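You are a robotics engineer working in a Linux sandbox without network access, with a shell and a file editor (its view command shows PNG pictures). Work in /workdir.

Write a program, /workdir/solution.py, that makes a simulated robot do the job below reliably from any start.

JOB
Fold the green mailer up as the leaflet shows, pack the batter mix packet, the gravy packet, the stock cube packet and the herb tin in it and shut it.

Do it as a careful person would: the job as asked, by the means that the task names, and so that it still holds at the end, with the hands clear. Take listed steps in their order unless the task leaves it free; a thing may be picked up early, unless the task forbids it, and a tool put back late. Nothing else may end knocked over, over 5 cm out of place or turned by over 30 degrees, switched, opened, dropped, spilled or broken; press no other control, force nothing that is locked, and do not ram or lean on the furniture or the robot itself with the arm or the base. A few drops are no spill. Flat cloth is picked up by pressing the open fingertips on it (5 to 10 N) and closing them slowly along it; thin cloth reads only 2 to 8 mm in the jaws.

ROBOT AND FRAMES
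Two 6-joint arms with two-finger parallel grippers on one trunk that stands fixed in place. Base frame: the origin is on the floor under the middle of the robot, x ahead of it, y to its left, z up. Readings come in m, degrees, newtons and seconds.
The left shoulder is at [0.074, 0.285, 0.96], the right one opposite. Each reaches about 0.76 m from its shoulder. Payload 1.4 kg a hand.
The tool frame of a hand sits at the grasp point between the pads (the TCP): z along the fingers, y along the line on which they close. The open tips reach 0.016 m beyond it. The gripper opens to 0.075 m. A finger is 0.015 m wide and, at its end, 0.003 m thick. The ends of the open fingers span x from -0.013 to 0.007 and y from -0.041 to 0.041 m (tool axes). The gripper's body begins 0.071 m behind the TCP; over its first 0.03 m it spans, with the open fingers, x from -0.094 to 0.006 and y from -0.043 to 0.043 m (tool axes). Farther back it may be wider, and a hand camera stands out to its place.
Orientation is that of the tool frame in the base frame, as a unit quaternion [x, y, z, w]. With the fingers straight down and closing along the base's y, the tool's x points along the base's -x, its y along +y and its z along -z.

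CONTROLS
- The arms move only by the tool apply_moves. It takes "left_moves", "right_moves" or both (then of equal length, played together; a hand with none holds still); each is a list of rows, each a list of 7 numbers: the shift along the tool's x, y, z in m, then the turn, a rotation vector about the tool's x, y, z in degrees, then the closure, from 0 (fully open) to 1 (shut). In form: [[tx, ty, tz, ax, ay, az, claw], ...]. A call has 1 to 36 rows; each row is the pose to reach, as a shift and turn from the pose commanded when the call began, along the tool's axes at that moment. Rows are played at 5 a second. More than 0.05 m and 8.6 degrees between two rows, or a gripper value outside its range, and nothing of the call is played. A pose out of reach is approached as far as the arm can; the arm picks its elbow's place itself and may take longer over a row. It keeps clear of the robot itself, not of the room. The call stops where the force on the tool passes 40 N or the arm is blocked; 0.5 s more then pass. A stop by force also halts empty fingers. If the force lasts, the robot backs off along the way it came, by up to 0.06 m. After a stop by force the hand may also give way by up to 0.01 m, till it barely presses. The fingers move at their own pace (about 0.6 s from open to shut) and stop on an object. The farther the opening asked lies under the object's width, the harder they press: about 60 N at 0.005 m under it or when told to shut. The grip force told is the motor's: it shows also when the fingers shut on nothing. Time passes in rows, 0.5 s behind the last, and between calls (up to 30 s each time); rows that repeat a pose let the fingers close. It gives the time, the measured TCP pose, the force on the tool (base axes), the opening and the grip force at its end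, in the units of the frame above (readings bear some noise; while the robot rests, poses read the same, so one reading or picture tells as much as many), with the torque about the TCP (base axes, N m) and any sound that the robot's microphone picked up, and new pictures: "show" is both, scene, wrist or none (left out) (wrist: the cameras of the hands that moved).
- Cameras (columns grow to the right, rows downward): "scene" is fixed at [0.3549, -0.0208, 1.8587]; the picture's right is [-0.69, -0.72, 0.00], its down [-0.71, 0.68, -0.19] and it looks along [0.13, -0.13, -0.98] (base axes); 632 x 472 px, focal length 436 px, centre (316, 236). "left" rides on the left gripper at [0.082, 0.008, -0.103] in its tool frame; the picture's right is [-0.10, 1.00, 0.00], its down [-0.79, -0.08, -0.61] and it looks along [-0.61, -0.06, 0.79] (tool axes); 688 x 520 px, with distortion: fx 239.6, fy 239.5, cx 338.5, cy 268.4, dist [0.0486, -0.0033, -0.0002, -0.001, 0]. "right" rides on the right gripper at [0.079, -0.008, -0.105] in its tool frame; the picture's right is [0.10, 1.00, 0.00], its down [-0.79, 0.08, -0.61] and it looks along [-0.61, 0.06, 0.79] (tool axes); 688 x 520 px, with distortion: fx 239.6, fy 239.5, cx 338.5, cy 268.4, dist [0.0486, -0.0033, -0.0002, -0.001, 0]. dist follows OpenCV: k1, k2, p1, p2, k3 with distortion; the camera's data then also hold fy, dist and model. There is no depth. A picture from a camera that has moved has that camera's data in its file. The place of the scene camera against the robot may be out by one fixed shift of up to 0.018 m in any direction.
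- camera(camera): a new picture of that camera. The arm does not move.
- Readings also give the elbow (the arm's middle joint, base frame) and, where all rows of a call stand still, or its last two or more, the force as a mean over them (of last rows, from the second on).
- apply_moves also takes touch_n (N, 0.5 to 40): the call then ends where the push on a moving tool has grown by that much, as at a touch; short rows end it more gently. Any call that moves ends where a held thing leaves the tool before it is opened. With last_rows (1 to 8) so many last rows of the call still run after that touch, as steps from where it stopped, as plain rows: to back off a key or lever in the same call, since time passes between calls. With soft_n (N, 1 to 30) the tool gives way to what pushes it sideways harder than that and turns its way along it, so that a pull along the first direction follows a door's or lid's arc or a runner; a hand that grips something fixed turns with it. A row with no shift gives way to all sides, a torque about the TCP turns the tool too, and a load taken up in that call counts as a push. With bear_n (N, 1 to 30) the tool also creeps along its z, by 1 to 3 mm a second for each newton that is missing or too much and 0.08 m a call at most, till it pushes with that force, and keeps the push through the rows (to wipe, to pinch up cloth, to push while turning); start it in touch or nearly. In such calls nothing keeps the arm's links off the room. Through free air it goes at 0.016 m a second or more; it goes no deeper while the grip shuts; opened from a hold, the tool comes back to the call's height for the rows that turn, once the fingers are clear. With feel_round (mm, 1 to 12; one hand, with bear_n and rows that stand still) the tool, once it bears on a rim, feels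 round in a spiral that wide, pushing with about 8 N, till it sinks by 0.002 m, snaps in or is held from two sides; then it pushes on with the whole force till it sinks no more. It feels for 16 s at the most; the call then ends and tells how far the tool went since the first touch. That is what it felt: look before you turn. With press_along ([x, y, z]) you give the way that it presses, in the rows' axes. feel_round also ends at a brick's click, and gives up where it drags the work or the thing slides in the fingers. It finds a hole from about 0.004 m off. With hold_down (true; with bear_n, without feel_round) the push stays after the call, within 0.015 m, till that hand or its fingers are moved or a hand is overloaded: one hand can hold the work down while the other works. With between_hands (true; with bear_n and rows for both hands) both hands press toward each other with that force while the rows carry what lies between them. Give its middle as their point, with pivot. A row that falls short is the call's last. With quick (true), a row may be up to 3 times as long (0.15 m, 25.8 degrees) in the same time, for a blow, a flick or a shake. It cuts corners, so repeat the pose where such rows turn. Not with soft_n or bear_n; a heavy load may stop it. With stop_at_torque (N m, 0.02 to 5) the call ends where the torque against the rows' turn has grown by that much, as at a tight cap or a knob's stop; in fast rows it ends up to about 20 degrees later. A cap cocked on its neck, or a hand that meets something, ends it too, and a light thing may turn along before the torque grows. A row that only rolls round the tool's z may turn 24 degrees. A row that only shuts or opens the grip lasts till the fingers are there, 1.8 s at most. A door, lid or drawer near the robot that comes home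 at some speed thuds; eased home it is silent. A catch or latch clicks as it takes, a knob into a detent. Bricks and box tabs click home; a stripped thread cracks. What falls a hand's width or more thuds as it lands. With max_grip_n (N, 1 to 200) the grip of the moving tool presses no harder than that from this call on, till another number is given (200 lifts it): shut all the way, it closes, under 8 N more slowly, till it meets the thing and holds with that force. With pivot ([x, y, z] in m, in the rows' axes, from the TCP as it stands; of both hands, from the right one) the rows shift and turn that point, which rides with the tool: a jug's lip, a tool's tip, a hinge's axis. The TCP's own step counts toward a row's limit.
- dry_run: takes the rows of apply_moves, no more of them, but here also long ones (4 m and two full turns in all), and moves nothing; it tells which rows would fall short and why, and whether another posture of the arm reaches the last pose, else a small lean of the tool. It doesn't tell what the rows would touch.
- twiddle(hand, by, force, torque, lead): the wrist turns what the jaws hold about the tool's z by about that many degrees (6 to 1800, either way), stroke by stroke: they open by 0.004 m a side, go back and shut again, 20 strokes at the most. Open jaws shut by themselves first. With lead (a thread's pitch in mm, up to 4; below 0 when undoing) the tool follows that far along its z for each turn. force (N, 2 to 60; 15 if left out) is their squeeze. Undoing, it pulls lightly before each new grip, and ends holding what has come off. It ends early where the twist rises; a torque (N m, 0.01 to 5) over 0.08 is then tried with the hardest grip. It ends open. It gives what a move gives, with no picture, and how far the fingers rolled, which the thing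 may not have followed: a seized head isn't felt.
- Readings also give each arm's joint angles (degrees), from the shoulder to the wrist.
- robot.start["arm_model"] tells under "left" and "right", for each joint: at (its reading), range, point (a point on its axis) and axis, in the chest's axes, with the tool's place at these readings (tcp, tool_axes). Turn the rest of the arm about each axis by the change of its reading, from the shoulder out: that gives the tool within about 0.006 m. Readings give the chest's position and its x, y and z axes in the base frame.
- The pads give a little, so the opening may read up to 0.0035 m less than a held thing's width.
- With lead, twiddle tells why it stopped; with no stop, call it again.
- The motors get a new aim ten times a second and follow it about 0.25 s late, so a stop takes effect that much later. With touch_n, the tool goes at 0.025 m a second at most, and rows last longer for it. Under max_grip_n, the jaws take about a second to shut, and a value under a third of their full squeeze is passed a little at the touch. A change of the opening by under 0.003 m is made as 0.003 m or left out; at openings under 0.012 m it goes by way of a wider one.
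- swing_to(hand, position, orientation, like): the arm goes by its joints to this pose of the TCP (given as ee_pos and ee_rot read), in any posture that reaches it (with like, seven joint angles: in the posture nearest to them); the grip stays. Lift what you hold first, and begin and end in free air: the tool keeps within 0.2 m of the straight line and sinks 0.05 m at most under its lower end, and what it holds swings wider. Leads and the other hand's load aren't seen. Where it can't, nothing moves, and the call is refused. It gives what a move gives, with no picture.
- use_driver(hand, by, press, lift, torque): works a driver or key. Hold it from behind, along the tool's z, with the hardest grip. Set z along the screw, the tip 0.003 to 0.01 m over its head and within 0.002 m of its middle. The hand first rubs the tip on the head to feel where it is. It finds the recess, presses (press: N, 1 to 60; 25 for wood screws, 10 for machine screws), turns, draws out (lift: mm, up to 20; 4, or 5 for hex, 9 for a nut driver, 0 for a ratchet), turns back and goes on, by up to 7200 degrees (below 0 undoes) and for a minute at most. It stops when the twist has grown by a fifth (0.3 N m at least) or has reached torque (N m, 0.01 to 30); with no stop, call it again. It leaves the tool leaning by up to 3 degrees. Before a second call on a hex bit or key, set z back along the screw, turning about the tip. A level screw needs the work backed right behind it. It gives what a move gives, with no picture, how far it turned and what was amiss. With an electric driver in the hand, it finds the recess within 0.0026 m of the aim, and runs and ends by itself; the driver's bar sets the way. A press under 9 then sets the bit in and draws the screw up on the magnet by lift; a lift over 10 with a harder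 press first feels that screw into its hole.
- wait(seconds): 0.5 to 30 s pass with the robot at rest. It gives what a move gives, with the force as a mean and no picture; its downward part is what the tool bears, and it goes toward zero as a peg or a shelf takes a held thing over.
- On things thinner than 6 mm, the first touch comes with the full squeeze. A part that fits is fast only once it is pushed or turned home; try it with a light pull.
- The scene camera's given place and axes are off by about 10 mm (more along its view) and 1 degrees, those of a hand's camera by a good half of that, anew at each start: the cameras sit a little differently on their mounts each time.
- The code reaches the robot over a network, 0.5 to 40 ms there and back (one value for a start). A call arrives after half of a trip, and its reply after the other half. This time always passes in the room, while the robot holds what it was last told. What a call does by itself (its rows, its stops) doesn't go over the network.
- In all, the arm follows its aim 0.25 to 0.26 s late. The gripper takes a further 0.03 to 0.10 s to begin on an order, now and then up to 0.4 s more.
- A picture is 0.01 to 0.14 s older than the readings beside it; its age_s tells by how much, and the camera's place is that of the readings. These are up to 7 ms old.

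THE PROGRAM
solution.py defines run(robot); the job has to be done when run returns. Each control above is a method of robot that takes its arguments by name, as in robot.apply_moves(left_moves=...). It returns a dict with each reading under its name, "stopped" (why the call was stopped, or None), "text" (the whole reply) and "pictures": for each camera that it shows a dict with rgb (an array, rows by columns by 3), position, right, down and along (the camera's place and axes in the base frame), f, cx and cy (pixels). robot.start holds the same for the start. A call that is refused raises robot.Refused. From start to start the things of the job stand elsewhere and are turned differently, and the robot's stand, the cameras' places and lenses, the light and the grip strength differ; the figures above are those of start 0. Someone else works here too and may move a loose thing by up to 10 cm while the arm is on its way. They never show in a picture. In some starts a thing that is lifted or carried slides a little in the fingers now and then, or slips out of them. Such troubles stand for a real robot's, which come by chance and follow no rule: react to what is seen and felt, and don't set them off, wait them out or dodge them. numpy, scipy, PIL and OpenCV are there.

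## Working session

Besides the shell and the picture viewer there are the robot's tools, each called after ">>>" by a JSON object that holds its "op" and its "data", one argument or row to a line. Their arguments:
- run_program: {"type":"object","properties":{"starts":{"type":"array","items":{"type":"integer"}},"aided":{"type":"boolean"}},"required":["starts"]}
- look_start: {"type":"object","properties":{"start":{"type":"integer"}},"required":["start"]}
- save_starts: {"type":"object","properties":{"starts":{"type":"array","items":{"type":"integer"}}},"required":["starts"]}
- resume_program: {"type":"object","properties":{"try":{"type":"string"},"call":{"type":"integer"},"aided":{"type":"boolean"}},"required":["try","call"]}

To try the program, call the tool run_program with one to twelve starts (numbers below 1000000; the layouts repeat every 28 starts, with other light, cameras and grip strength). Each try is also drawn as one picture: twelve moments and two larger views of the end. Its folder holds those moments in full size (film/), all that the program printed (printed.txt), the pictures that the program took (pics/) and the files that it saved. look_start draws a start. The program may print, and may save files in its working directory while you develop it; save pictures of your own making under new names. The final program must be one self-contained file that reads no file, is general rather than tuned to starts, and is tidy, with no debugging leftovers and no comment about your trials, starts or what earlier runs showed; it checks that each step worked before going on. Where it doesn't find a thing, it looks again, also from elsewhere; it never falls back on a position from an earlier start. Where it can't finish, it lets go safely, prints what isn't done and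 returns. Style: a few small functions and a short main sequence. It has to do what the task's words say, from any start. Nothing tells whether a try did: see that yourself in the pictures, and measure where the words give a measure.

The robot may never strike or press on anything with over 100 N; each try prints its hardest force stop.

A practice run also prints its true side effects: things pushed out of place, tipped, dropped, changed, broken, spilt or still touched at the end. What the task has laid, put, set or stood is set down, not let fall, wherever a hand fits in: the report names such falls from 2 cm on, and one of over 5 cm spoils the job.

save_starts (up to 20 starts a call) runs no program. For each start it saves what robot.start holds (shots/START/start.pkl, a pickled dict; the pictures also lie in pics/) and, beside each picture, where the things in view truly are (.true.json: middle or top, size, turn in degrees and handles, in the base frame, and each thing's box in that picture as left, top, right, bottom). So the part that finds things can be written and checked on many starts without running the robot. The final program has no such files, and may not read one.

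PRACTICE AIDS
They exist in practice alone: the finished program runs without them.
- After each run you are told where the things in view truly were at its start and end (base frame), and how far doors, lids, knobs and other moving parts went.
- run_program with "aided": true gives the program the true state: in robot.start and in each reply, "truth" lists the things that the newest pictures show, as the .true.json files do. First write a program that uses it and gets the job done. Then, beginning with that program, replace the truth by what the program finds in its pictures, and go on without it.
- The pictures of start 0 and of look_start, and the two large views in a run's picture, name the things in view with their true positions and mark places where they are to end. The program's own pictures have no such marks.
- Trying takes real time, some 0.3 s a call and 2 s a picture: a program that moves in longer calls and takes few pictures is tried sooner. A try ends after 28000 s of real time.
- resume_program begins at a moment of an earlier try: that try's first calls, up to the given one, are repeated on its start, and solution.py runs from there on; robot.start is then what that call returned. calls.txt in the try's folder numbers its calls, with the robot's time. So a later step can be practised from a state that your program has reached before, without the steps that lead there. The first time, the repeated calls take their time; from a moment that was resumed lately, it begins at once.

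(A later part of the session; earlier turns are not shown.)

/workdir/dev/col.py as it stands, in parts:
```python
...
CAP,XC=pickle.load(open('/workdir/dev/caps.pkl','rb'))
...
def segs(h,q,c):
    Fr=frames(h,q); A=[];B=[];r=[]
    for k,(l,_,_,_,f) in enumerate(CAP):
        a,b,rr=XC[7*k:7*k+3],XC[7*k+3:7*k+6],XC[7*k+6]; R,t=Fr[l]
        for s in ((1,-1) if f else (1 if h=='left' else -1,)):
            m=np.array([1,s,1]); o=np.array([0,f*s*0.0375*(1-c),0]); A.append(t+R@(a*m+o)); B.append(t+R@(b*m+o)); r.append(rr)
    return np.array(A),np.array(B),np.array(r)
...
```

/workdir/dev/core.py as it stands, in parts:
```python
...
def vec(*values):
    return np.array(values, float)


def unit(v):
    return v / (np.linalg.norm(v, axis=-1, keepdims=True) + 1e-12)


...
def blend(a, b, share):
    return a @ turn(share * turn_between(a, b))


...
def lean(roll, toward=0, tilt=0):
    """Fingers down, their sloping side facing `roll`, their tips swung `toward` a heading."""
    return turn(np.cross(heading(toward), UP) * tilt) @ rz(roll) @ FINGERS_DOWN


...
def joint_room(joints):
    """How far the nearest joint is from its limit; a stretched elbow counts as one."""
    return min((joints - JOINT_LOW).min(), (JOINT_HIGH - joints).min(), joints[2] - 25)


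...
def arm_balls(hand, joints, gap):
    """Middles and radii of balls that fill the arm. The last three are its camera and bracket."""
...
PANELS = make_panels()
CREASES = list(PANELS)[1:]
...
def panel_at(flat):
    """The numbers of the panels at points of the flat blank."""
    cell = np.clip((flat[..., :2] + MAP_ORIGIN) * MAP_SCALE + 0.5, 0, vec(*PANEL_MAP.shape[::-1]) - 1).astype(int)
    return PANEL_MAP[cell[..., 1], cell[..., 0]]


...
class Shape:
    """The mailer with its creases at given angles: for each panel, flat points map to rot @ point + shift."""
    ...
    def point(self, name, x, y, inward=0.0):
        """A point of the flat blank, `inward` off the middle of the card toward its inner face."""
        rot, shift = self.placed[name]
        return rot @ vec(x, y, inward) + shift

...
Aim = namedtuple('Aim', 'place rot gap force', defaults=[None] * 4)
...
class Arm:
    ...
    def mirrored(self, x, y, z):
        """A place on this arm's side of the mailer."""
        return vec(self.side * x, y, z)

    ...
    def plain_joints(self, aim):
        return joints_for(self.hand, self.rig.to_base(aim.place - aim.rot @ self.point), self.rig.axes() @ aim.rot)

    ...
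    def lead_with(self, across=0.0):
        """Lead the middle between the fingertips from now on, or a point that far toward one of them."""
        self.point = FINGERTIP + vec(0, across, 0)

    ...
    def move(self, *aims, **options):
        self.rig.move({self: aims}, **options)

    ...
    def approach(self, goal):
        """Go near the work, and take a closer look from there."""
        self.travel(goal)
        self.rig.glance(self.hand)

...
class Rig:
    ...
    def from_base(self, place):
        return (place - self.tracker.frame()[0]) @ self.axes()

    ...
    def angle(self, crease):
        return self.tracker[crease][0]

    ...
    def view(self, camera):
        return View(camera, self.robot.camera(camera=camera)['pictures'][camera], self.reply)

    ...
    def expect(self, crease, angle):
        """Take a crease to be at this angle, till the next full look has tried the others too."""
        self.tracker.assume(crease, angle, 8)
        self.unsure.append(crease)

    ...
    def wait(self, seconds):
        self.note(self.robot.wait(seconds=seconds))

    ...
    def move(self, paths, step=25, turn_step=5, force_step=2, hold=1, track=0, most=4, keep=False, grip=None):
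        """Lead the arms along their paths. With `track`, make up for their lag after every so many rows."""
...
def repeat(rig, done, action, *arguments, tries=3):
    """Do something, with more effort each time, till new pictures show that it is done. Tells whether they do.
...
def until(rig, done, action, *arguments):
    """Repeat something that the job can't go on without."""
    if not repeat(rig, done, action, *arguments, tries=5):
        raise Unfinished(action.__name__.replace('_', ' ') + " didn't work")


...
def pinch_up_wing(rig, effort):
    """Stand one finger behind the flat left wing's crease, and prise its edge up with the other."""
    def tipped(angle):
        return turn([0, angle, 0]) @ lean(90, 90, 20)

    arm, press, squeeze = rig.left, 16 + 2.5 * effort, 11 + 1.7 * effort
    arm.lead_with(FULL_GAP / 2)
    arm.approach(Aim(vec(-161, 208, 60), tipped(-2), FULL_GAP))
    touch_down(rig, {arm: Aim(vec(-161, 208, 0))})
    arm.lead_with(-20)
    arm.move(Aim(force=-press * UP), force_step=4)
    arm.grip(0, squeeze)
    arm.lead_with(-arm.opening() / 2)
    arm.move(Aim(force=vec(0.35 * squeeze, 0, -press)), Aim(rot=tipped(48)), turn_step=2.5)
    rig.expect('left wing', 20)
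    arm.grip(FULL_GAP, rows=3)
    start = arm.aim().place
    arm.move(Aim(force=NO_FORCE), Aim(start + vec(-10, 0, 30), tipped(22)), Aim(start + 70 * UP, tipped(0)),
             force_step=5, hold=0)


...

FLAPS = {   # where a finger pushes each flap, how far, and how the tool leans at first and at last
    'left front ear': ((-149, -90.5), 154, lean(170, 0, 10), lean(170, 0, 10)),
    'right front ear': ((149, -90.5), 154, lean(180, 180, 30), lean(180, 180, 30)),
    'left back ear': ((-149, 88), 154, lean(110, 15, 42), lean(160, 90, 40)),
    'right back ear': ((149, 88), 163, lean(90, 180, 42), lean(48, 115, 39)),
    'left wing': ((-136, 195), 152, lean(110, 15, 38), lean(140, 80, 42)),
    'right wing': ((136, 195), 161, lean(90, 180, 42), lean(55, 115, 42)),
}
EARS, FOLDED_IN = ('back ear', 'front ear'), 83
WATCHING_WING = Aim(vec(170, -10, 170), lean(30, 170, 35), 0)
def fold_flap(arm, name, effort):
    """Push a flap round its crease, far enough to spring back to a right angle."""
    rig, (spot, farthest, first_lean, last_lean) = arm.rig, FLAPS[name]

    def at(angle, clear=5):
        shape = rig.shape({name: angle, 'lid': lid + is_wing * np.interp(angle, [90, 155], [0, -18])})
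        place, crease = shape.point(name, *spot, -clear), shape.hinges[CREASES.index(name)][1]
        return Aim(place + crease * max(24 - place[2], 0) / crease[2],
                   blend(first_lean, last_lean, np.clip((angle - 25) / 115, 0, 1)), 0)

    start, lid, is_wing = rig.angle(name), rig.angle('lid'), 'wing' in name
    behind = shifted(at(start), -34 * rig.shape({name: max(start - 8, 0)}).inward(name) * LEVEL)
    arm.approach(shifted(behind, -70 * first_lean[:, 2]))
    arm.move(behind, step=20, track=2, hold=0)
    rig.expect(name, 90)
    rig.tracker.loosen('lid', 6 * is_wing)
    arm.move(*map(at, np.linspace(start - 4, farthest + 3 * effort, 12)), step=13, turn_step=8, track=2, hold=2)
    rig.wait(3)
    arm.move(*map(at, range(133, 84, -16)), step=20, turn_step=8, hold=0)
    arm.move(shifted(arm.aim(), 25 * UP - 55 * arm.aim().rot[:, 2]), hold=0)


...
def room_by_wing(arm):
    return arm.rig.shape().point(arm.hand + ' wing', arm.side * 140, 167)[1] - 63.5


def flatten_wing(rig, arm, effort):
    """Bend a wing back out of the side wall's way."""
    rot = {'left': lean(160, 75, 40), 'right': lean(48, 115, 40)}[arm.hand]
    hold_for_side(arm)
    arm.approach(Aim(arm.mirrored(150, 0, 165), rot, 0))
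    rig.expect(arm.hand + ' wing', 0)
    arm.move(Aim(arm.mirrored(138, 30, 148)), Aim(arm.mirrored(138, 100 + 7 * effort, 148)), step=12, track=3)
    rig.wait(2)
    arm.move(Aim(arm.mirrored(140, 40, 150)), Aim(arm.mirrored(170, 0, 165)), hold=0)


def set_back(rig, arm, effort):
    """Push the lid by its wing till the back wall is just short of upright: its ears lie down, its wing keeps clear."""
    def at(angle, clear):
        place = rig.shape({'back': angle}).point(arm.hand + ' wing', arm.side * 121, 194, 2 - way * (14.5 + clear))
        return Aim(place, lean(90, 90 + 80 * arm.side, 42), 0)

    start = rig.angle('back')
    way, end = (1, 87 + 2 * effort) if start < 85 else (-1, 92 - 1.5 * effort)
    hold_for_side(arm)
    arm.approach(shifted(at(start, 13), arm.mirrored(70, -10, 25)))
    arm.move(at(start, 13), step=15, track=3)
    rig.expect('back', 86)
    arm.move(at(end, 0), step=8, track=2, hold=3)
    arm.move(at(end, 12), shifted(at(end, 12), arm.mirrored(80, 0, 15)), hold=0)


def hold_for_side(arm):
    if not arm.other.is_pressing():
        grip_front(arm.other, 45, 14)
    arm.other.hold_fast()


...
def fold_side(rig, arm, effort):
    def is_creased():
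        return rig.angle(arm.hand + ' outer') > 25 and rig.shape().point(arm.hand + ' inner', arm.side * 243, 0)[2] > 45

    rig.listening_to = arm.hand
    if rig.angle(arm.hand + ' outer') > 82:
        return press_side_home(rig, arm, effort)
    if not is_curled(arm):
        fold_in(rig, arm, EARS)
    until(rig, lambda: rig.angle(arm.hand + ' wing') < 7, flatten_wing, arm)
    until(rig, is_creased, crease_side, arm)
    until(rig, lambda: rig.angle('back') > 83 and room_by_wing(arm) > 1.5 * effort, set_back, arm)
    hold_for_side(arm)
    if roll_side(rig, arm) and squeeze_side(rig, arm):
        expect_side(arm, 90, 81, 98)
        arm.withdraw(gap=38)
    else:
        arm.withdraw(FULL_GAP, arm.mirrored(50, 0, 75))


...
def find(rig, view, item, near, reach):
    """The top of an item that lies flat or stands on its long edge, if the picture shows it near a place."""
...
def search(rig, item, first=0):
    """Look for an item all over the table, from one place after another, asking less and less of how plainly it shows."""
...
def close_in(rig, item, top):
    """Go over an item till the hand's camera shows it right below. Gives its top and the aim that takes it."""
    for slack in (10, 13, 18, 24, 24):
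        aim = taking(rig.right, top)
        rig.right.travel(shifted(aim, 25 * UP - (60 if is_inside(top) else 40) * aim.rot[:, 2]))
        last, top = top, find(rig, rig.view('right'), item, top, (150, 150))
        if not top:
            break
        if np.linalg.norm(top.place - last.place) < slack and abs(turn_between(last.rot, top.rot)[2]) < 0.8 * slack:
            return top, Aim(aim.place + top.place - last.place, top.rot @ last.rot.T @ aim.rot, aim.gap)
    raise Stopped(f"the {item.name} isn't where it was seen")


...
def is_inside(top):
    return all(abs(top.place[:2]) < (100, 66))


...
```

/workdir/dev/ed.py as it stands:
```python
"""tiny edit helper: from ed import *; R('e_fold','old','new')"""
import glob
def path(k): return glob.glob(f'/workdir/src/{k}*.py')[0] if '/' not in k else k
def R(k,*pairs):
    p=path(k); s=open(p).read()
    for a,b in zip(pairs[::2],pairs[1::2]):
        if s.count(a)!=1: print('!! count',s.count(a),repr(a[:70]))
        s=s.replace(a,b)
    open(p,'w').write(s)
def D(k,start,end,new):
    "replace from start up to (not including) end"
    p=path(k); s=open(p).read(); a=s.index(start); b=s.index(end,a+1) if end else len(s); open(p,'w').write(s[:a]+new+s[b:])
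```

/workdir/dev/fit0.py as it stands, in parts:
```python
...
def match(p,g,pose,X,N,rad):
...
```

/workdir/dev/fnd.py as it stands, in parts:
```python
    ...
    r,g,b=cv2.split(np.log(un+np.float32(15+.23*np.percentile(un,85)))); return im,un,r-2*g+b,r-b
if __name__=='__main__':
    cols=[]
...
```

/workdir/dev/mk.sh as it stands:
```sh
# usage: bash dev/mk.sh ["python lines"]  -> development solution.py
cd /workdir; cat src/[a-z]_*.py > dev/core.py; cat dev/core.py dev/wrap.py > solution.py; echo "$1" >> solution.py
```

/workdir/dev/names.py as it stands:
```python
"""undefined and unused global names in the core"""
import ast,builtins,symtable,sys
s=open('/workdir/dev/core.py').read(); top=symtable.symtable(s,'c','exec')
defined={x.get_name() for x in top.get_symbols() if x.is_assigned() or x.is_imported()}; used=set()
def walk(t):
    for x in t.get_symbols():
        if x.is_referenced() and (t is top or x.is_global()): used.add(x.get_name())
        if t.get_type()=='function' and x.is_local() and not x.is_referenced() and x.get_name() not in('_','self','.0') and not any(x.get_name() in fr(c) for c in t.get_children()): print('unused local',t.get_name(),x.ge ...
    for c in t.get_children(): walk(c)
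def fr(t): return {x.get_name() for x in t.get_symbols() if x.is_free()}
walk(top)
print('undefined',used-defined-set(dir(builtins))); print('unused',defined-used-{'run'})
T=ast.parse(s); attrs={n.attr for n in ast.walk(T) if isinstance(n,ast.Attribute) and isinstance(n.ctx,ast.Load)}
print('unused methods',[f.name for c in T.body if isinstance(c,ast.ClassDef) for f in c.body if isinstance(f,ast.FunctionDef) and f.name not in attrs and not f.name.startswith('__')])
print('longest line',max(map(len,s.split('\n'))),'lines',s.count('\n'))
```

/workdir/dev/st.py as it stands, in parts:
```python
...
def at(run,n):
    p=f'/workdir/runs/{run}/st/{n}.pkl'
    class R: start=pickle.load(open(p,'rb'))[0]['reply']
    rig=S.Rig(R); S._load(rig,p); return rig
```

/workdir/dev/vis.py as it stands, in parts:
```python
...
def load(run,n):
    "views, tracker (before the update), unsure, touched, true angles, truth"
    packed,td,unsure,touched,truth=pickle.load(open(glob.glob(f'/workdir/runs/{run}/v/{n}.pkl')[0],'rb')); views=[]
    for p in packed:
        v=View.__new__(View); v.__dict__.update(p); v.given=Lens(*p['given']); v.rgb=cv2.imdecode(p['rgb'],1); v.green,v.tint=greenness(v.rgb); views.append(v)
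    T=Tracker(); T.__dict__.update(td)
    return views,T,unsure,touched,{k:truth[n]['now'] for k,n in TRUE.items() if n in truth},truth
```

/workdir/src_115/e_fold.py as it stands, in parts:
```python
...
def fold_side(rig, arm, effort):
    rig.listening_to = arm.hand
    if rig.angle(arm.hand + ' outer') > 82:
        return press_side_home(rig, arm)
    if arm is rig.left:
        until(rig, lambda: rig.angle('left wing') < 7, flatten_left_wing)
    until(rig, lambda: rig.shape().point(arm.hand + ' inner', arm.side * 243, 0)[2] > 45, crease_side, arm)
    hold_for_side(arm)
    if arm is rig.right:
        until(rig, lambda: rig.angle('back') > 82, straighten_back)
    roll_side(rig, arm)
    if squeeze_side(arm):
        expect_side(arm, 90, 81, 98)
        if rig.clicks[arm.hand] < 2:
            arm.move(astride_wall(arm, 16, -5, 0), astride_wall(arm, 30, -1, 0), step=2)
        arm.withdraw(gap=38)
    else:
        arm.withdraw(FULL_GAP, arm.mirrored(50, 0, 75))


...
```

```bash
cd /workdir; python3 - <<'EOF'
import glob,re,pickle
for d in sorted(glob.glob('runs/12[2378]_start*/log.txt')+glob.glob('runs/13[125]_start*/log.txt')):
    L=open(d).read().split('\n')
    i=[k for k,l in enumerate(L) if 'STEP fold the ears' in l]
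    if not i: continue
    i=i[0]
    ff=[k for k in range(i,len(L)) if 'fold_flap r' in L[k]]
    if len(ff)<2: continue
    look=[k for k in range(i,ff[0]) if 'LOOK' in L[k]][-1]
    n=int(re.match(r'#(\d+)',L[look])[1])
    try: tr=pickle.load(open(d.replace('log.txt',f'v/{n}.pkl'),'rb'))[-1]
    except Exception as e: tr=None
    g=lambda k: tr[k]['now'] if tr and k in tr else None
    m=tr['green mailer'] if tr else None
    print(d.split('/')[1][:3],d.split('/')[1][9:],'B',g('back wall'),'Lid',g('lid'),'at',m and (round(m['centre'][0]*1000),round(m['centre'][1]*1000),m['yaw']),re.search(r'e\(.*?\)',L[ff[0]])[0],re.search(r'e\(.*?\)',L[ff[1]])[0],re.search(r'RBe=\d+',L[ff[1]])[0], 'JAM' if int(re.search(r'RBe=(\d+)',L[ff[1]])[1])<130 else '')
EOF
```

```text
122 59 B 153.3 Lid 0.0 at (361, 194, -86.0) e(-1 -2 -1) e(-1 2 3) RBe=147 
122 63 B 89.6 Lid -0.3 at (373, 173, -88.0) e(1 -2 -2) e(1 2 0) RBe=146 
122 65 B 85.3 Lid 1.0 at (374, 190, -89.0) e(0 -2 -2) e(0 2 2) RBe=150 
122 66 B 158.5 Lid -0.1 at (362, 204, -88.0) e(0 -2 0) e(1 0 0) RBe=144 
122 68 B 150.2 Lid 1.1 at (384, 248, -89.0) e(3 -5 -3) e(3 0 -2) RBe=149 
122 72 B 84.3 Lid 0.9 at (386, 176, -91.0) e(4 -7 -8) e(4 0 -5) RBe=145 
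122 74 B 153.8 Lid -0.0 at (376, 212, -96.0) e(4 -3 -3) e(3 0 -2) RBe=142 
122 76 B 86.8 Lid 0.7 at (369, 226, -90.0) e(1 -1 -2) e(4 0 -1) RBe=145 
123 109 B 152.1 Lid 0.8 at (372, 185, -88.0) e(0 -5 -4) e(0 1 0) RBe=156 
123 59 B 152.0 Lid 0.3 at (361, 191, -88.0) e(0 -2 0) e(-1 1 1) RBe=157 
123 65 B 86.2 Lid 0.6 at (370, 191, -88.0) e(1 -3 1) e(0 0 0) RBe=159 
123 66 B 158.0 Lid 0.3 at (359, 204, -86.0) e(-1 1 1) e(1 1 0) RBe=156 
123 68 B 150.9 Lid 1.0 at (364, 231, -88.0) e(0 0 -2) e(2 0 -1) RBe=162 
123 72 B 151.8 Lid 1.0 at (377, 171, -87.0) e(0 -1 0) e(0 2 0) RBe=159 
123 85 B 84.7 Lid 0.6 at (383, 183, -91.0) e(-1 -4 0) e(2 0 -1) RBe=158 
123 86 B 83.8 Lid 5.3 at (399, 177, -89.0) e(2 -2 -2) e(3 0 -1) RBe=161 
127 56 B 89.5 Lid -0.2 at (386, 168, -90.0) e(0 0 1) e(-1 0 -1) RBe=150 
127 61 B 88.5 Lid -0.2 at (385, 168, -96.0) e(2 -1 -2) e(0 0 0) RBe=158 
127 62 B 150.4 Lid 1.1 at (391, 182, -93.0) e(0 -1 -1) e(3 0 -1) RBe=153 
127 64 B 86.8 Lid 0.9 at (376, 173, -89.0) e(0 -3 0) e(4 1 -1) RBe=154 
127 66 B 159.4 Lid -0.0 at (361, 195, -88.0) e(0 0 -2) e(-7 -1 3) RBe=141 
127 67 B 152.5 Lid 0.4 at (397, 184, -91.0) e(0 -1 -1) e(1 1 0) RBe=156 
127 68 B 150.7 Lid 1.1 at (366, 232, -94.0) e(2 -3 0) e(2 1 1) RBe=163 
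127 69 B 86.8 Lid -0.0 at (386, 176, -91.0) e(1 -6 -4) e(0 1 1) RBe=161 
127 70 B 152.1 Lid 0.2 at (381, 166, -92.0) e(0 -1 -1) e(1 1 0) RBe=158 
127 71 B 88.7 Lid -0.3 at (386, 185, -89.0) e(-3 -3 -1) e(1 0 -1) RBe=154 
127 75 B 91.2 Lid 0.3 at (355, 182, -88.0) e(-1 -5 -2) e(0 -1 0) RBe=148 
128 57 B 89.6 Lid 5.2 at (384, 191, -90.0) e(2 -4 -4) e(0 0 0) RBe=152 
128 58 B 91.2 Lid -0.0 at (388, 189, -88.0) e(-1 -2 0) e(13 4 -7) RBe=109 JAM
128 60 B 152.8 Lid 0.6 at (385, 182, -89.0) e(0 -1 -1) e(0 0 0) RBe=157 
128 61 B 89.5 Lid -0.1 at (389, 173, -97.0) e(2 -2 -1) e(-1 0 1) RBe=159 
128 66 B 160.3 Lid -0.1 at (362, 199, -89.0) e(0 -1 -1) e(-1 -2 -1) RBe=152 
128 69 B 89.3 Lid -0.1 at (385, 163, -88.0) e(1 -1 -1) e(1 1 0) RBe=158 
128 71 B 87.5 Lid 0.7 at (391, 185, -93.0) e(1 -2 0) e(0 1 1) RBe=154 
128 77 B 89.9 Lid -0.1 at (375, 175, -88.0) e(1 -1 -2) e(-1 1 1) RBe=158 
128 78 B 155.5 Lid -0.2 at (385, 181, -85.0) e(-2 -1 3) e(1 1 -1) RBe=155 
128 79 B 87.8 Lid -0.3 at (400, 178, -92.0) e(0 -1 -2) e(0 1 0) RBe=160 
128 80 B 150.5 Lid 0.8 at (403, 178, -93.0) e(0 -1 1) e(3 0 -2) RBe=156 
128 82 B 87.1 Lid 1.1 at (379, 172, -88.0) e(1 -4 -3) e(4 -1 -6) RBe=152 
131 60 B 154.4 Lid -0.1 at (386, 175, -88.0) e(0 -1 -10) e(0 1 0) RBe=158 
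131 69 B 91.2 Lid -0.1 at (380, 166, -88.0) e(0 -2 -1) e(12 4 -6) RBe=111 JAM
131 77 B 90.9 Lid -0.1 at (373, 177, -87.0) e(1 -2 -1) e(12 6 -4) RBe=112 JAM
131 79 B 87.5 Lid 0.2 at (398, 176, -90.0) e(0 0 -1) e(0 1 0) RBe=158 
131 82 B 87.6 Lid 0.9 at (378, 170, -88.0) e(0 -1 -2) e(1 1 -1) RBe=156 
131 84 B 148.2 Lid 1.4 at (395, 169, -91.0) e(0 0 0) e(3 -1 -2) RBe=155 
131 87 B 91.0 Lid 0.2 at (369, 184, -89.0) e(0 -1 -1) e(0 1 0) RBe=155 
131 90 B 87.7 Lid 0.2 at (391, 180, -91.0) e(-1 -3 1) e(0 2 1) RBe=158 
131 91 B 134.7 Lid 8.0 at (379, 172, -93.0) e(1 2 0) e(3 -2 -2) RBe=157 
131 92 B 88.1 Lid -0.3 at (375, 172, -92.0) e(0 -2 1) e(0 0 0) RBe=153 
131 93 B 90.9 Lid 0.3 at (366, 194, -88.0) e(0 -1 0) e(0 -1 0) RBe=152 
131 95 B 148.3 Lid 1.3 at (396, 198, -91.0) e(-1 -1 -2) e(3 1 0) RBe=155 
132 100 B 88.9 Lid 0.8 at (386, 177, -91.0) e(1 -1 0) e(1 1 -1) RBe=155 
132 102 B 87.8 Lid 0.9 at (372, 199, -89.0) e(1 -1 -1) e(1 -1 0) RBe=152 
132 103 B 91.9 Lid -0.1 at (373, 189, -89.0) e(1 -1 -3) e(-1 -1 0) RBe=149 
132 60 B 153.2 Lid 0.5 at (379, 180, -89.0) e(1 -2 -2) e(0 0 0) RBe=157 
132 73 B 151.3 Lid 1.1 at (368, 197, -90.0) e(0 -1 -1) e(2 1 0) RBe=155 
132 79 B 87.6 Lid -0.2 at (399, 176, -93.0) e(0 -1 1) e(0 1 0) RBe=159 
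132 81 B 150.4 Lid 1.2 at (370, 196, -86.0) e(-1 0 -2) e(3 2 -3) RBe=161 
132 83 B 87.5 Lid 0.4 at (381, 171, -87.0) e(-3 0 0) e(11 4 -5) RBe=110 JAM
132 90 B 88.6 Lid 0.4 at (389, 179, -89.0) e(0 -3 -1) e(0 0 0) RBe=153 
132 96 B 157.0 Lid 0.1 at (361, 245, -94.0) e(0 0 0) e(0 -1 0) RBe=158 
132 98 B 88.5 Lid -0.1 at (375, 170, -90.0) e(-2 1 1) e(2 0 -1) RBe=155 
135 131 B 90.9 Lid 0.3 at (375, 187, -89.0) e(1 -2 -1) e(13 6 -4) RBe=111 JAM
```

```bash
cd /workdir/dev; cat st.py; sed -n 1,60p col.py | cut -c1-200; ls *.py | tr '\n' ' '
```

```text
"""load a checkpoint offline: from st import *; rig=at('101_start9',427)"""
import sys,os,pickle,importlib.util,numpy as np
sp=importlib.util.spec_from_file_location('sol','/workdir/solution.py'); S=importlib.util.module_from_spec(sp); sp.loader.exec_module(S)
np.set_printoptions(precision=1,suppress=True,linewidth=150)
def at(run,n):
    p=f'/workdir/runs/{run}/st/{n}.pkl'
    class R: start=pickle.load(open(p,'rb'))[0]['reply']
    rig=S.Rig(R); S._load(rig,p); return rig
import pickle
from kin import *
CAP,XC=pickle.load(open('/workdir/dev/caps.pkl','rb'))
def frames(h,q):
    P,A,tcp=chain(h); R=np.eye(3); t=np.zeros(3); out=[]
    for i in range(6):
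        Ri=rod(A[i],np.radians(q[i]-Q0[i])); t=t+R@(P[i]-Ri@P[i]); R=R@Ri; out.append((R,R@P[i]+t))
    out[5]=(R@DOWN,R@tcp+t); return out
def segs(h,q,c):
    Fr=frames(h,q); A=[];B=[];r=[]
    for k,(l,_,_,_,f) in enumerate(CAP):
        a,b,rr=XC[7*k:7*k+3],XC[7*k+3:7*k+6],XC[7*k+6]; R,t=Fr[l]
        for s in ((1,-1) if f else (1 if h=='left' else -1,)):
            m=np.array([1,s,1]); o=np.array([0,f*s*0.0375*(1-c),0]); A.append(t+R@(a*m+o)); B.append(t+R@(b*m+o)); r.append(rr)
    return np.array(A),np.array(B),np.array(r)
def segdist(a,b,c,d):
    u=(b-a)[:,None]; v=(d-c)[None]; w=a[:,None]-c[None]
    A=(u*u).sum(-1)+1e-12;Bq=(u*v).sum(-1);C=(v*v).sum(-1)+1e-12;Dq=(u*w).sum(-1);E=(v*w).sum(-1)
    s=np.clip((Bq*E-C*Dq)/(A*C-Bq*Bq+1e-14),0,1); t=np.clip((Bq*s+E)/C,0,1); s=np.clip((Bq*t-Dq)/A,0,1)
    return np.linalg.norm(w+s[...,None]*u-t[...,None]*v,axis=-1)
def gap(ql,qr,cl=1,cr=1):
    a,b,r=segs('left',ql,cl); c,d,r2=segs('right',qr,cr); return (segdist(a,b,c,d)-r[:,None]-r2).min()
allf.py areas.py boxm.py cam.py capfit.py cmplook.py col.py core.py e1.py ed.py errfit.py evalook.py findtest.py fit0.py fnd.py inbox.py items.py jl.py kin.py lib.py loctest.py mock.py mock2.py mont.py names.py ops.py packchk.py plan.py refine.py relook.py slidechk.py snaps.py st.py sweep.py vis.py wrap.py 
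```

```bash
cd /workdir/dev; cat > t1.py <<'EOF'
from st import *
import col
rig=at('135_start131',220); arm=rig.right; arm.lead_with()
name='right back ear'
spot,far,first,last=S.FLAPS[name]
def pts(shape,panel):
    o=np.array(S.PANELS[panel].outline); g=np.array([(x,y,0) for x in np.arange(o[:,0].min(),o[:,0].max()+.1,2.79) for y in np.arange(o[:,1].min(),o[:,1].max(),3)])
    g=g[S.panel_at(g)==list(S.PANELS).index(panel)]; r,t=shape.placed[panel]; return g,g@r.T+t
def clear(aim,shape,panel):
    q=arm.plain_joints(aim); a,b,r=col.segs('right',q,1); a,b,r=rig.from_base(a*1000),rig.from_base(b*1000),r*1000
    g,P=pts(shape,panel); u=b-a; s=np.clip(((P[:,None]-a)*u).sum(-1)/((u*u).sum(-1)+1e-9),0,1); C=a+s[...,None]*u
    d=np.linalg.norm(P[:,None]-C,axis=-1)-r; i,j=np.unravel_index(d.argmin(),d.shape)
    return d[i,j],g[i,:2],S.unit(P[i]-C[i,j]),j,S.joint_room(q)
def path(B,first,last,a0,span):
    for ang in range(20,165,12):
        shape=S.Shape({'back':B,name:ang,'front':89})
        place,crease=shape.point(name,*spot,-5),shape.hinges[S.CREASES.index(name)][1]
        aim=S.Aim(place+crease*max(24-place[2],0)/crease[2],S.blend(first,last,np.clip((ang-a0)/span,0,1)),0)
        d,g,n,j,jr=clear(aim,shape,'right wing'); d2=clear(aim,shape,'lid')[0]; d3,g3=clear(aim,shape,name)[:2]; d4=clear(aim,shape,'front')[0]
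        print(ang,f'wing {d:.0f}',g,n,j,f'lid {d2:.0f} ear {d3:.0f}',g3,f'front {d4:.0f} room {jr:.0f}')
if __name__=='__main__':
    path(91,first,last,25,115)
    print(); path(91,first,last,20,85)
EOF
python3 t1.py
```

```text
20 wing 17 [152.3 211. ] [-0.3 -1.   0. ] 7 lid 57 ear 1 [146.9 102. ] front 126 room 51
32 wing 6 [152.3 211. ] [-0.2 -1.  -0. ] 7 lid 57 ear 0 [146.9 102. ] front 116 room 54
44 wing 3 [149.5 211. ] [ 0.2  1.  -0.1] 7 lid 51 ear 0 [146.9 102. ] front 100 room 58
56 wing 13 [141.1 214. ] [-0.   1.   0.1] 7 lid 46 ear 0 [149.6 105. ] front 84 room 63
68 wing 21 [132.8 214. ] [0.  1.  0.1] 7 lid 42 ear -0 [149.6 102. ] front 68 room 61
80 wing 18 [152.3 196. ] [-0.5 -0.8  0. ] 6 lid 38 ear -0 [149.6 102. ] front 53 room 56
92 wing 8 [152.3 196. ] [-0.6 -0.8 -0. ] 6 lid 36 ear -0 [152.4 105. ] front 41 room 51
104 wing -0 [152.3 196. ] [-0.2  0.5 -0.9] 6 lid 34 ear -0 [152.4 102. ] front 35 room 45
116 wing -0 [141.1 202. ] [ 0.7  0.7 -0.1] 6 lid 29 ear -0 [152.4 102. ] front 33 room 41
128 wing -1 [130. 205.] [-0.2  0.4 -0.9] 6 lid 23 ear 0 [152.4  99. ] front 29 room 36
140 wing -1 [121.6 208. ] [-0.8 -0.2 -0.6] 6 lid 18 ear 0 [155.2 102. ] front 22 room 31
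152 wing -1 [121.6 205. ] [ 0.4 -0.3  0.9] 6 lid 9 ear 0 [155.2  99. ] front 15 room 31
164 wing -1 [ 96.5 142. ] [-0.5  0.8  0. ] 10 lid 0 ear 1 [127.3 126. ] front 8 room 32

20 wing 17 [152.3 211. ] [-0.3 -1.   0. ] 7 lid 57 ear 1 [146.9 102. ] front 126 room 51
32 wing 3 [152.3 211. ] [-0.3 -1.  -0.1] 7 lid 56 ear 0 [146.9 102. ] front 108 room 57
44 wing 7 [146.7 211. ] [-0.1  1.  -0.2] 7 lid 51 ear -0 [146.9 102. ] front 89 room 63
56 wing 18 [138.4 214. ] [-0.1  1.   0.1] 7 lid 46 ear -1 [149.6 105. ] front 69 room 60
68 wing 23 [152.3 202. ] [-0.6 -0.8  0. ] 6 lid 43 ear -0 [152.4 108. ] front 52 room 53
80 wing 11 [152.3 205. ] [-0.7 -0.7  0. ] 6 lid 41 ear -0 [152.4 108. ] front 39 room 46
92 wing -1 [152.3 208. ] [-0.7 -0.7  0.1] 6 lid 41 ear -0 [155.2 111. ] front 35 room 39
104 wing -0 [138.4 214. ] [-0.5  0.2 -0.9] 6 lid 39 ear -1 [155.2 108. ] front 33 room 33
116 wing -1 [130. 214.] [-0.8 -0.2 -0.6] 6 lid 30 ear -0 [155.2 105. ] front 26 room 31
128 wing -0 [149.5 190. ] [-0.6  0.8  0.1] 10 lid 23 ear 0 [152.4  99. ] front 24 room 31
140 wing -1 [121.6 208. ] [-0.8 -0.2 -0.6] 6 lid 18 ear 0 [155.2 102. ] front 22 room 31
152 wing -1 [121.6 205. ] [ 0.4 -0.3  0.9] 6 lid 9 ear 0 [155.2  99. ] front 15 room 31
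164 wing -1 [ 96.5 142. ] [-0.5  0.8  0. ] 10 lid 0 ear 1 [127.3 126. ] front 8 room 32
```

```bash
cd /workdir/dev; python3 -c "
import col,numpy as np
np.set_printoptions(precision=0,suppress=True)
for k,c in enumerate(col.CAP): print(k,c[0],c[4],col.XC[7*k:7*k+7]*1000)
"; ls /workdir/runs/135_start131/film | head -30; grep -c . /workdir/runs/135_start131/calls.txt; sed -n '228,247p' /workdir/runs/135_start131/calls.txt | tr '\n' ' '
```

```text
0 1 0 [-14. -29.  -5.  -2.   4. 264.  42.]
1 2 0 [ -2.   1.   3.  38. -45.  58.  39.]
2 2 0 [ 60.  10.  78. 242.   9.  55.  45.]
3 3 0 [  5.  -6.  -2. -32.  14.   6.  46.]
4 3 0 [ -1.   4. -66.  67.   0. -69.  36.]
5 5 0 [ -49.  -10. -219.  -49.   -8. -113.    3.]
6 5 0 [-90. -71. -69. -57.  76. -98.   2.]
7 5 0 [-29. -75. -80. -17.  36. -95.   1.]
8 5 1 [ -1.  11.  11.  12.  28. -83.   1.]
9 5 1 [  -5.    4.    6. -103.   32.  -63.    1.]
10 5 0 [ 104.    2. -115.   87.   15.  -86.    3.]
11 5 0 [   4.   -2. -120.   98.   -0. -136.    2.]
00_0s.png
01_34s.png
02_61s.png
03_105s.png
04_145s.png
05_221s.png
06_293s.png
07_400s.png
08_447s.png
09_524s.png
10_579s.png
11_621s.png
451
228 327.8 s camera 229 328.8 s apply_moves 230 329.7 s apply_moves 231 330.6 s apply_moves 232 331.6 s apply_moves 233 332.6 s apply_moves 234 333.5 s apply_moves 235 334.4 s apply_moves 236 335.4 s apply_moves 237 336.3 s apply_moves 238 337.2 s apply_moves 239 338.1 s apply_moves 240 339.1 s apply_moves 241 340.0 s apply_moves 242 340.9 s apply_moves 243 341.8 s apply_moves 244 342.6 s apply_moves 245 346.1 s wait 246 347.6 s apply_moves 247 348.9 s apply_moves 
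```

```bash
cd /workdir/dev; head -c 1500 sweep.py; echo; head -c 1200 vis.py; cat > t2.py <<'EOF'
from t1 import *
import t1
def clear(aim,shape,panel):
    q=arm.plain_joints(aim); m,r=S.arm_balls('right',q,0); m=rig.from_base(m)
    g,P=pts(shape,panel); d=np.linalg.norm(P[:,None]-m,axis=-1)-r; i,j=np.unravel_index(d.argmin(),d.shape)
    return d[i,j],g[i,:2],S.unit(P[i]-m[j]),j,S.joint_room(q)
t1.clear=clear
if __name__=='__main__':
    path(91,first,last,25,115)
EOF
python3 t2.py
```

```text
from fnd import *
from multiprocessing import Pool
def one(a):
    n,vs=a; v,lens,item,plane,reach=loadf(n); out=[]
    for p,w in vs:
        it=item._replace(pinkness=p,warmth=w); s,t=fit_top(v,lens,it,Top(vec(*plane.place[:2],it.size[2]+3),plane.rot,it.size),reach); out.append((s,*t.place[:2],atan(t.rot[1,0],t.rot[0,0])))
    return out
def sweep(k,vs):
    names=sorted(x[14:-4] for x in glob.glob(f'/workdir/runs/*/f/*{k}.pkl'))
    with Pool(2) as P: r=np.array(P.map(one,[(n,vs) for n in names]))
    vis=r[:,:,0].max(1)>.6
    for j,v in enumerate(vs): print(k,v,'seen',np.percentile(r[vis,j,0],[0,3,10,25,50]).round(2),'unseen max',r[~vis,j,0].max(initial=0).round(2))
    return names,r
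if __name__=='__main__':
    cv2.setNumThreads(1)
    n,r=sweep('herb',[((-.02,9),(-9,-.33)),((.02,9),(-9,-.33)),((.04,9),(-9,-.33)),((.03,9),(-9,-.38)),((.06,9),(-9,-.3))])
    for i in np.where(np.ptp(r[:,:,0],axis=1)>.12)[0]: print(n[i],r[i,:,0].round(2))
    n,r=sweep('grav',[((.1,.38),(.04,9)),((.1,.38),(-.06,9)),((.08,.42),(-.06,9)),((.1,.42),(-.12,9)),((.06,.42),(-.06,9))])
    for i in np.where(np.ptp(r[:,:,0],axis=1)>.2)[0]: print(n[i],r[i,:,0].round(2))

import sys,pickle,json,time,glob,os; sys.path.insert(0,'/workdir/dev')
from core import *
from PIL import Image
np.set_printoptions(precision=2,suppress=True,linewidth=220)
TRUE={'front':'front wall','back':'back wall','lid':'lid','tuck':'tuck flap'}
for h in SIDE: TRUE.update({f'{h} front ear':f'{h} front ear',f'{h} back ear':f'{h} back ear',f'{h} wing':f'{h} lid wing',f'{h} outer':f'{h} outer wall',f'{h} top':f'{h} wall top',f'{h} inner':f'{h} inner wall'})
AB={'front':'F','back':'B','lid':'Lid','tuck':'Tk'}
for h in SIDE: AB.update({f'{h} {n}':h[0].upper()+a for n,a in(('front ear','Fe'),('back ear','Be'),('wing','W'),('outer','O'),('top','T'),('inner','I'))})
def overlay(T,v):
    im=np.ascontiguousarray(v.rgb.copy()); lens=T.lens(v)[0]; E=v.edges(lens,T.shape(),T.balls(v)); st,S=v.edge_strength(lens,E,2)
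    for u,o,s in zip(v.pixels(lens,E.points),E.open,S.max(axis=1,initial=0)):
        cv2.circle(im,(int(u[0]*16),int(u[1]*16)),18,((255,255,0) if o else (0,255,255)) if s>.035 else (255,0,255),-1,cv2.LINE_AA,4)
    return im if v.camera=='scene' else im[::-1,::-1]
def sheet(ims,name,cols=2,sc=1):
    ims=[cv2.resize(np.ascontiguousarray(i),None,fx=sc,fy=sc,interpolation=cv2.I20 wing 20 [152.3 190. ] [-1.  -0.1  0.1] 19 lid 60 ear 0 [152.4  93. ] front 116 room 51
32 wing 17 [152.3 190. ] [-1.   0.2  0.1] 19 lid 59 ear 0 [152.4  93. ] front 105 room 54
44 wing 14 [152.3 190. ] [-1.  -0.1  0. ] 17 lid 57 ear 1 [149.6  93. ] front 90 room 58
56 wing 9 [152.3 190. ] [-1.   0.2 -0. ] 17 lid 54 ear 1 [149.6  93. ] front 75 room 63
68 wing 6 [152.3 193. ] [-0.8  0.6  0. ] 17 lid 51 ear 1 [149.6  93. ] front 60 room 61
80 wing 1 [152.3 196. ] [-1.   0.1 -0. ] 15 lid 48 ear 1 [149.6  93. ] front 47 room 56
92 wing -3 [152.3 199. ] [-0.8  0.6  0. ] 15 lid 45 ear 1 [149.6  93. ] front 37 room 51
104 wing -4 [152.3 202. ] [-0.4  0.9  0.1] 15 lid 40 ear 1 [149.6  93. ] front 32 room 45
116 wing -0 [152.3 202. ] [0. 1. 0.] 15 lid 36 ear 1 [149.6  93. ] front 29 room 41
128 wing 3 [141.1 205. ] [-0.   1.   0.1] 15 lid 29 ear 1 [149.6  93. ] front 25 room 36
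140 wing 5 [132.8 205. ] [-0.  1.  0.] 15 lid 22 ear 1 [149.6  93. ] front 19 room 31
152 wing -2 [127.2 205. ] [0. 1. 0.] 15 lid 13 ear 1 [149.6  93. ] front 15 room 31
164 wing -10 [121.6 205. ] [-0.1  1.   0. ] 15 lid 5 ear 1 [149.6  93. ] front 11 room 32
```

```bash
cd /workdir/dev; cat > t3.py <<'EOF'
from t2 import *
from t2 import clear
def prof(B,first,last,a0,span):
    o=[];e=[];f=[];J=[]
    for ang in range(-28,150,12):
        shape=S.Shape({'back':B,name:ang,'front':89})
        place,crease=shape.point(name,*spot,-5),shape.hinges[S.CREASES.index(name)][1]
        aim=S.Aim(place+crease*max(24-place[2],0)/crease[2],S.blend(first,last,np.clip((ang-a0)/span,0,1)),0)
        d,g,n,j,jr=clear(aim,shape,'right wing'); o.append(f'{d:.0f}'+('*' if d<8 and n[0]<-.5 else '')); e.append(clear(aim,shape,name)[0]); f.append(clear(aim,shape,'front')[0]); J.append(jr)
    return ' '.join(o)+f' | ear {min(e):.0f} front {min(f):.0f} room {min(J):.0f}'
for a0,span in ((25,115),(20,85),(10,80),(0,80),(0,110),(-20,100),(20,60),(50,90),(70,70)):
    print(a0,span,prof(92,first,last,a0,span))
EOF
python3 t3.py
```

```text
25 115 31 29 27 24 20 17 14 8 5* 1* -4* -5 -2 1 3 | ear -6 front 19 room 31
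20 85 31 29 27 24 20 17 14 11 11 7* 9 15 13 9 3 | ear -6 front 19 room 31
10 80 31 29 27 24 19 17 15 14 14 14 18 15 13 9 3 | ear -6 front 19 room 31
0 80 31 29 27 21 17 18 16 18 17 20 18 15 13 9 3 | ear -6 front 19 room 31
0 110 31 29 27 22 18 17 14 13 11 8 8 12 13 9 3 | ear -6 front 19 room 31
-20 100 31 27 21 17 16 18 17 19 18 20 18 15 13 9 3 | ear -6 front 19 room 31
20 60 31 29 27 24 20 17 14 15 16 20 18 15 13 9 3 | ear -6 front 19 room 31
50 90 31 29 27 24 20 17 14 7* 1* -0* -8* -11* -6 -1 3 | ear -6 front 19 room 31
70 70 31 29 27 24 20 17 14 8* -1* -8* -9* -16* -12 -3 3 | ear -6 front 19 room 31
```

```bash
cd /workdir/dev; cat > t3.py <<'EOF'
from t1 import *
def clear(arm,aim,shape,panel):
    q=arm.plain_joints(aim); m,r=S.arm_balls(arm.hand,q,0); m=rig.from_base(m)
    g,P=pts(shape,panel); d=np.linalg.norm(P[:,None]-m,axis=-1)-r; i,j=np.unravel_index(d.argmin(),d.shape)
    return d[i,j],g[i,:2],S.unit(P[i]-m[j]),j,S.joint_room(q)
def prof(hand,B,a0,span):
    arm=rig.arms[hand]; arm.lead_with(); name=hand+' back ear'; spot,far,first,last=S.FLAPS[name]
    o={k:[] for k in (hand+' wing',name,hand+' front ear','front')}; J=[]
    for ang in range(-28,150,12):
        shape=S.Shape({'back':B,name:ang,'front':89,hand+' front ear':-25,'left wing':22})
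        place,crease=shape.point(name,*spot,-5),shape.hinges[S.CREASES.index(name)][1]
        aim=S.Aim(place+crease*max(24-place[2],0)/crease[2],S.blend(first,last,np.clip((ang-a0)/span,0,1)),0)
        for k in o:
            d,g,n,j,jr=clear(arm,aim,shape,k); o[k].append(f'{d:.0f}'+('*' if d<8 and n[0]*arm.side<-.5 and 'wing' in k else ''))
        J.append(jr)
    print(hand,a0,span,'room',round(min(J)))
    for k in o: print('  ',k,' '.join(o[k]))
for hand in ('right','left'):
  for a0,span in ((25,115),(0,90)): prof(hand,92,a0,span)
EOF
python3 t3.py
```

```text
right 25 115 room 31
   right wing 31 29 27 24 20 17 14 8 5* 1* -4* -5 -2 1 3
   right back ear -6 -4 -1 -0 0 1 1 1 1 1 1 1 1 1 1
   right front ear 108 105 101 97 91 79 64 50 39 31 29 33 34 34 27
   front 123 123 122 120 116 105 90 75 60 47 37 32 30 25 19
right 0 90 room 31
   right wing 31 29 27 21 17 18 15 15 14 15 18 15 13 9 3
   right back ear -6 -4 -1 -1 -0 -0 -0 -0 -0 -0 -0 0 1 1 1
   right front ear 108 105 101 87 69 52 37 27 26 30 32 28 27 27 27
   front 123 123 122 110 93 75 58 44 33 29 28 28 26 23 19
left 25 115 room 21
   left wing 43 41 38 34 29 23 16 13 12 9 9 6* 6 10 15
   left back ear -9 -8 -5 -2 -1 -0 0 0 0 0 0 0 1 1 1
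   left front ear 82 79 76 72 68 57 44 36 34 35 34 22 14 7 8
   front 92 92 91 89 87 76 61 48 38 34 32 29 15 5 4
left 0 90 room 18
   left wing 43 41 38 29 20 14 14 17 18 24 26 23 21 18 15
   left back ear -9 -8 -5 -3 -3 -2 -2 -2 -2 -2 -1 -1 -0 0 1
   left front ear 82 79 76 63 46 34 30 28 32 16 8 5 3 4 8
   front 92 92 91 78 60 44 31 26 23 18 10 4 1 1 4
```

```bash
cd /workdir/dev; cat > e1.py <<'EOF'
from ed import *
D('e',"FLAPS = {","EARS, FOLDED_IN",'''FLAPS = {   # where a finger pushes each flap and how far; the tool's first and last lean, and the angles between them
    'left front ear': ((-149, -90.5), 154, lean(170, 0, 10), lean(170, 0, 10), (25, 140)),
    'right front ear': ((149, -90.5), 154, lean(180, 180, 30), lean(180, 180, 30), (25, 140)),
    'left back ear': ((-149, 88), 154, lean(110, 15, 42), lean(160, 90, 40), (25, 140)),
    'right back ear': ((149, 88), 163, lean(90, 180, 42), lean(48, 115, 39), (0, 90)),
    'left wing': ((-136, 195), 152, lean(110, 15, 38), lean(140, 80, 42), (25, 140)),
    'right wing': ((136, 195), 161, lean(90, 180, 42), lean(55, 115, 42), (25, 140)),
}
''')
R('e',"rig, (spot, farthest, first_lean, last_lean) = arm.rig, FLAPS[name]","rig, (spot, farthest, first_lean, last_lean, turning) = arm.rig, FLAPS[name]",
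"np.clip((angle - 25) / 115, 0, 1)","np.interp(angle, turning, (0, 1))",
'''    """Bend a wing back out of the side wall's way."""
    rot = {'left': lean(160, 75, 40), 'right': lean(48, 115, 40)}[arm.hand]
    hold_for_side(arm)
    arm.approach(Aim(arm.mirrored(150, 0, 165), rot, 0))
    rig.expect(arm.hand + ' wing', 0)
    arm.move(Aim(arm.mirrored(138, 30, 148)), Aim(arm.mirrored(138, 100 + 7 * effort, 148)), step=12, track=3)
    rig.wait(2)
    arm.move(Aim(arm.mirrored(140, 40, 150)), Aim(arm.mirrored(170, 0, 165)), hold=0)
''','''    """Bend the wing that was pinched up back out of the side wall's way."""
    arm = rig.left
    hold_for_side(arm)
    arm.approach(Aim(vec(-150, 0, 165), lean(160, 75, 40), 0))
    rig.expect('left wing', 0)
    arm.move(Aim(vec(-138, 30, 148)), Aim(vec(-138, 100 + 7 * effort, 148)), step=12, track=3)
    rig.wait(2)
    arm.move(Aim(vec(-140, 40, 150)), Aim(vec(-170, 0, 165)), hold=0)
''',
"def flatten_wing(rig, arm, effort):","def flatten_wing(rig, effort):",
"    way, end = (1, 87 + 2 * effort) if start < 85 else (-1, 92 - 1.5 * effort)\n",
"""    roomy = np.interp(rig.angle(arm.hand + ' wing') + 1.5 * effort, [3, 12], [87, 83.5])
    way, end = (1, roomy) if start < 85 else (-1, 92 - effort)
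""",
"""    until(rig, lambda: rig.angle(arm.hand + ' wing') < 7, flatten_wing, arm)
""","""    if arm is rig.left:
        repeat(rig, lambda: rig.angle('left wing') < 7, flatten_wing)
""",
"""    until(rig, lambda: rig.angle('back') > 83 and room_by_wing(arm) > 1.5 * effort, set_back, arm)
""","""    repeat(rig, lambda: rig.angle('back') > 83 and room_by_wing(arm) > 1.5 * effort, set_back, arm, tries=4)
    repeat(rig, lambda: rig.angle('back') > 83, set_back, arm)
""")
R('f',"""        last, top = top, find(rig, rig.view('right'), item, top, (150, 150))
        if not top:
            break
""","""        last, top = top, find(rig, rig.view('right'), item, top, (150, 150))
        if not top and is_inside(last):
            return last, aim
        if not top:
            break
""",
'''    """Go over an item till the hand's camera shows it right below. Gives its top and the aim that takes it."""''',
'''    """Go over an item till the hand's camera shows it right below, unless the mailer's walls hide it from there.

    Gives its top and the aim that takes it.
    """''')
EOF
python3 e1.py; cd ..; bash dev/mk.sh "RESUME='/workdir/runs/135_start131/st/405.pkl'; STOP=r'^fold_side left'"; python3 dev/names.py | tail -4
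```

```text
undefined set()
unused {'name', 'bound'}
unused methods []
longest line 132 lines 1962
```

>>> {"op": "resume_program", "data": {
  "try": "135_start131",
  "call": 405,
  "aided": true
}}

```text
start 131: the program ran to its end; ended at 632 s after 53 calls; force stops 0; side effects: none; picture: runs/136_start131/film.png
truly, at the start (base frame, m): green mailer middle [0.291, 0.134, 0.741], turned -63.0 degrees; batter mix packet middle [0.263, -0.238, 0.755], turned 90.0 degrees; green mailer inside top [0.295, 0.136, 0.743], turned -63.0 degrees; gravy packet middle [0.337, -0.242, 0.754], turned 85.0 degrees; stock cube packet middle [0.411, -0.245, 0.753], turned 89.0 degrees; herb tin middle [0.485, -0.249, 0.754], turned 84.0 degrees; green mailer right front ear middle [0.265, -0.031, 0.741], turned to -0.0 degrees (shut 90.0, open 0.0); green mailer right outer wall middle [0.355, 0.008, 0.741], turned to 0.0 degrees (shut 90.0, open 0.0); green mailer front wall middle [0.203, 0.089, 0.741], turned to 0.0 degrees (shut 90.0, open 0.0); green mailer right wall top middle [0.371, -0.024, 0.741], turned to 0.0 degrees (shut 90.0, open 0.0); small steel tray middle [0.371, -0.243, 0.746], turned 87.0 degrees; green mailer right inner wall middle [0.388, -0.055, 0.741], turned to 0.0 degrees (shut 90.0, open 0.0); green mailer right back ear middle [0.439, 0.058, 0.741], turned to 0.0 degrees (shut 90.0, open 0.0); green mailer back wall middle [0.379, 0.179, 0.741], turned to -0.0 degrees (shut 90.0, open 0.0); green mailer left front ear middle [0.143, 0.21, 0.741], turned to -0.0 degrees (shut 90.0, open 0.0); green mailer left outer wall middle [0.227, 0.26, 0.741], turned to 0.0 degrees (shut 90.0, open 0.0)
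truly, at the end (base frame, m): green mailer middle [0.384, 0.194, 0.741], turned -86.0 degrees; batter mix packet middle [0.263, -0.238, 0.755], turned 90.0 degrees; green mailer inside top [0.388, 0.194, 0.743], turned -86.0 degrees; gravy packet middle [0.337, -0.242, 0.754], turned 85.0 degrees; green mailer left lid wing middle [0.437, 0.318, 0.873], turned to 22.2 degrees (shut 90.0, open 0.0); green mailer right lid wing middle [0.459, 0.078, 0.873], turned to 9.6 degrees (shut 90.0, open 0.0); green mailer right wall top middle [0.391, 0.089, 0.807], turned to 81.5 degrees (shut 90.0, open 0.0); green mailer left front ear middle [0.338, 0.301, 0.773], turned to 79.6 degrees (shut 90.0, open 0.0); green mailer right outer wall middle [0.391, 0.086, 0.774], turned to 89.6 degrees (shut 90.0, open 0.0); green mailer right inner wall middle [0.391, 0.093, 0.775], turned to 97.8 degrees (shut 90.0, open 0.0); green mailer left back ear middle [0.414, 0.301, 0.774], turned to 91.0 degrees (shut 90.0, open 0.0); green mailer left wall top middle [0.371, 0.37, 0.742], turned to 0.0 degrees (shut 90.0, open 0.0); green mailer right back ear middle [0.428, 0.092, 0.774], turned to 89.6 degrees (shut 90.0, open 0.0); green mailer left inner wall middle [0.369, 0.406, 0.742], turned to -0.0 degrees (shut 90.0, open 0.0); green mailer left outer wall middle [0.374, 0.335, 0.742], turned to 0.0 degrees (shut 90.0, open 0.0); green mailer tuck flap middle [0.457, 0.199, 0.965], turned to -0.6 degrees (shut 90.0, open 0.0)
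truly, parts that move: green mailer right front ear turns from 90 (shut) to 0 (open) degrees: -0 at the start, -56.1 to 155.9 on the way, 89.6 at the end; green mailer right outer wall turns from 90 (shut) to 0 (open) degrees: 0 at the start, 0 to 90.5 on the way, 89.6 at the end; green mailer front wall turns from 90 (shut) to 0 (open) degrees: 0 at the start, 0 to 156 on the way, 89.2 at the end; green mailer right wall top turns from 90 (shut) to 0 (open) degrees: 0 at the start, 0 to 99.2 on the way, 81.5 at the end; green mailer right inner wall turns from 90 (shut) to 0 (open) degrees: 0 at the start, 0 to 103.7 on the way, 97.8 at the end; green mailer right back ear turns from 90 (shut) to 0 (open) degrees: 0 at the start, -61.7 to 160 on the way, 89.6 at the end; green mailer back wall turns from 90 (shut) to 0 (open) degrees: -0 at the start, -0 to 158 on the way, 88.1 at the end; green mailer left front ear turns from 90 (shut) to 0 (open) degrees: -0 at the start, -61.5 to 158.6 on the way, 79.6 at the end
== #458 fold_side left 0 t=632 real=1099
```

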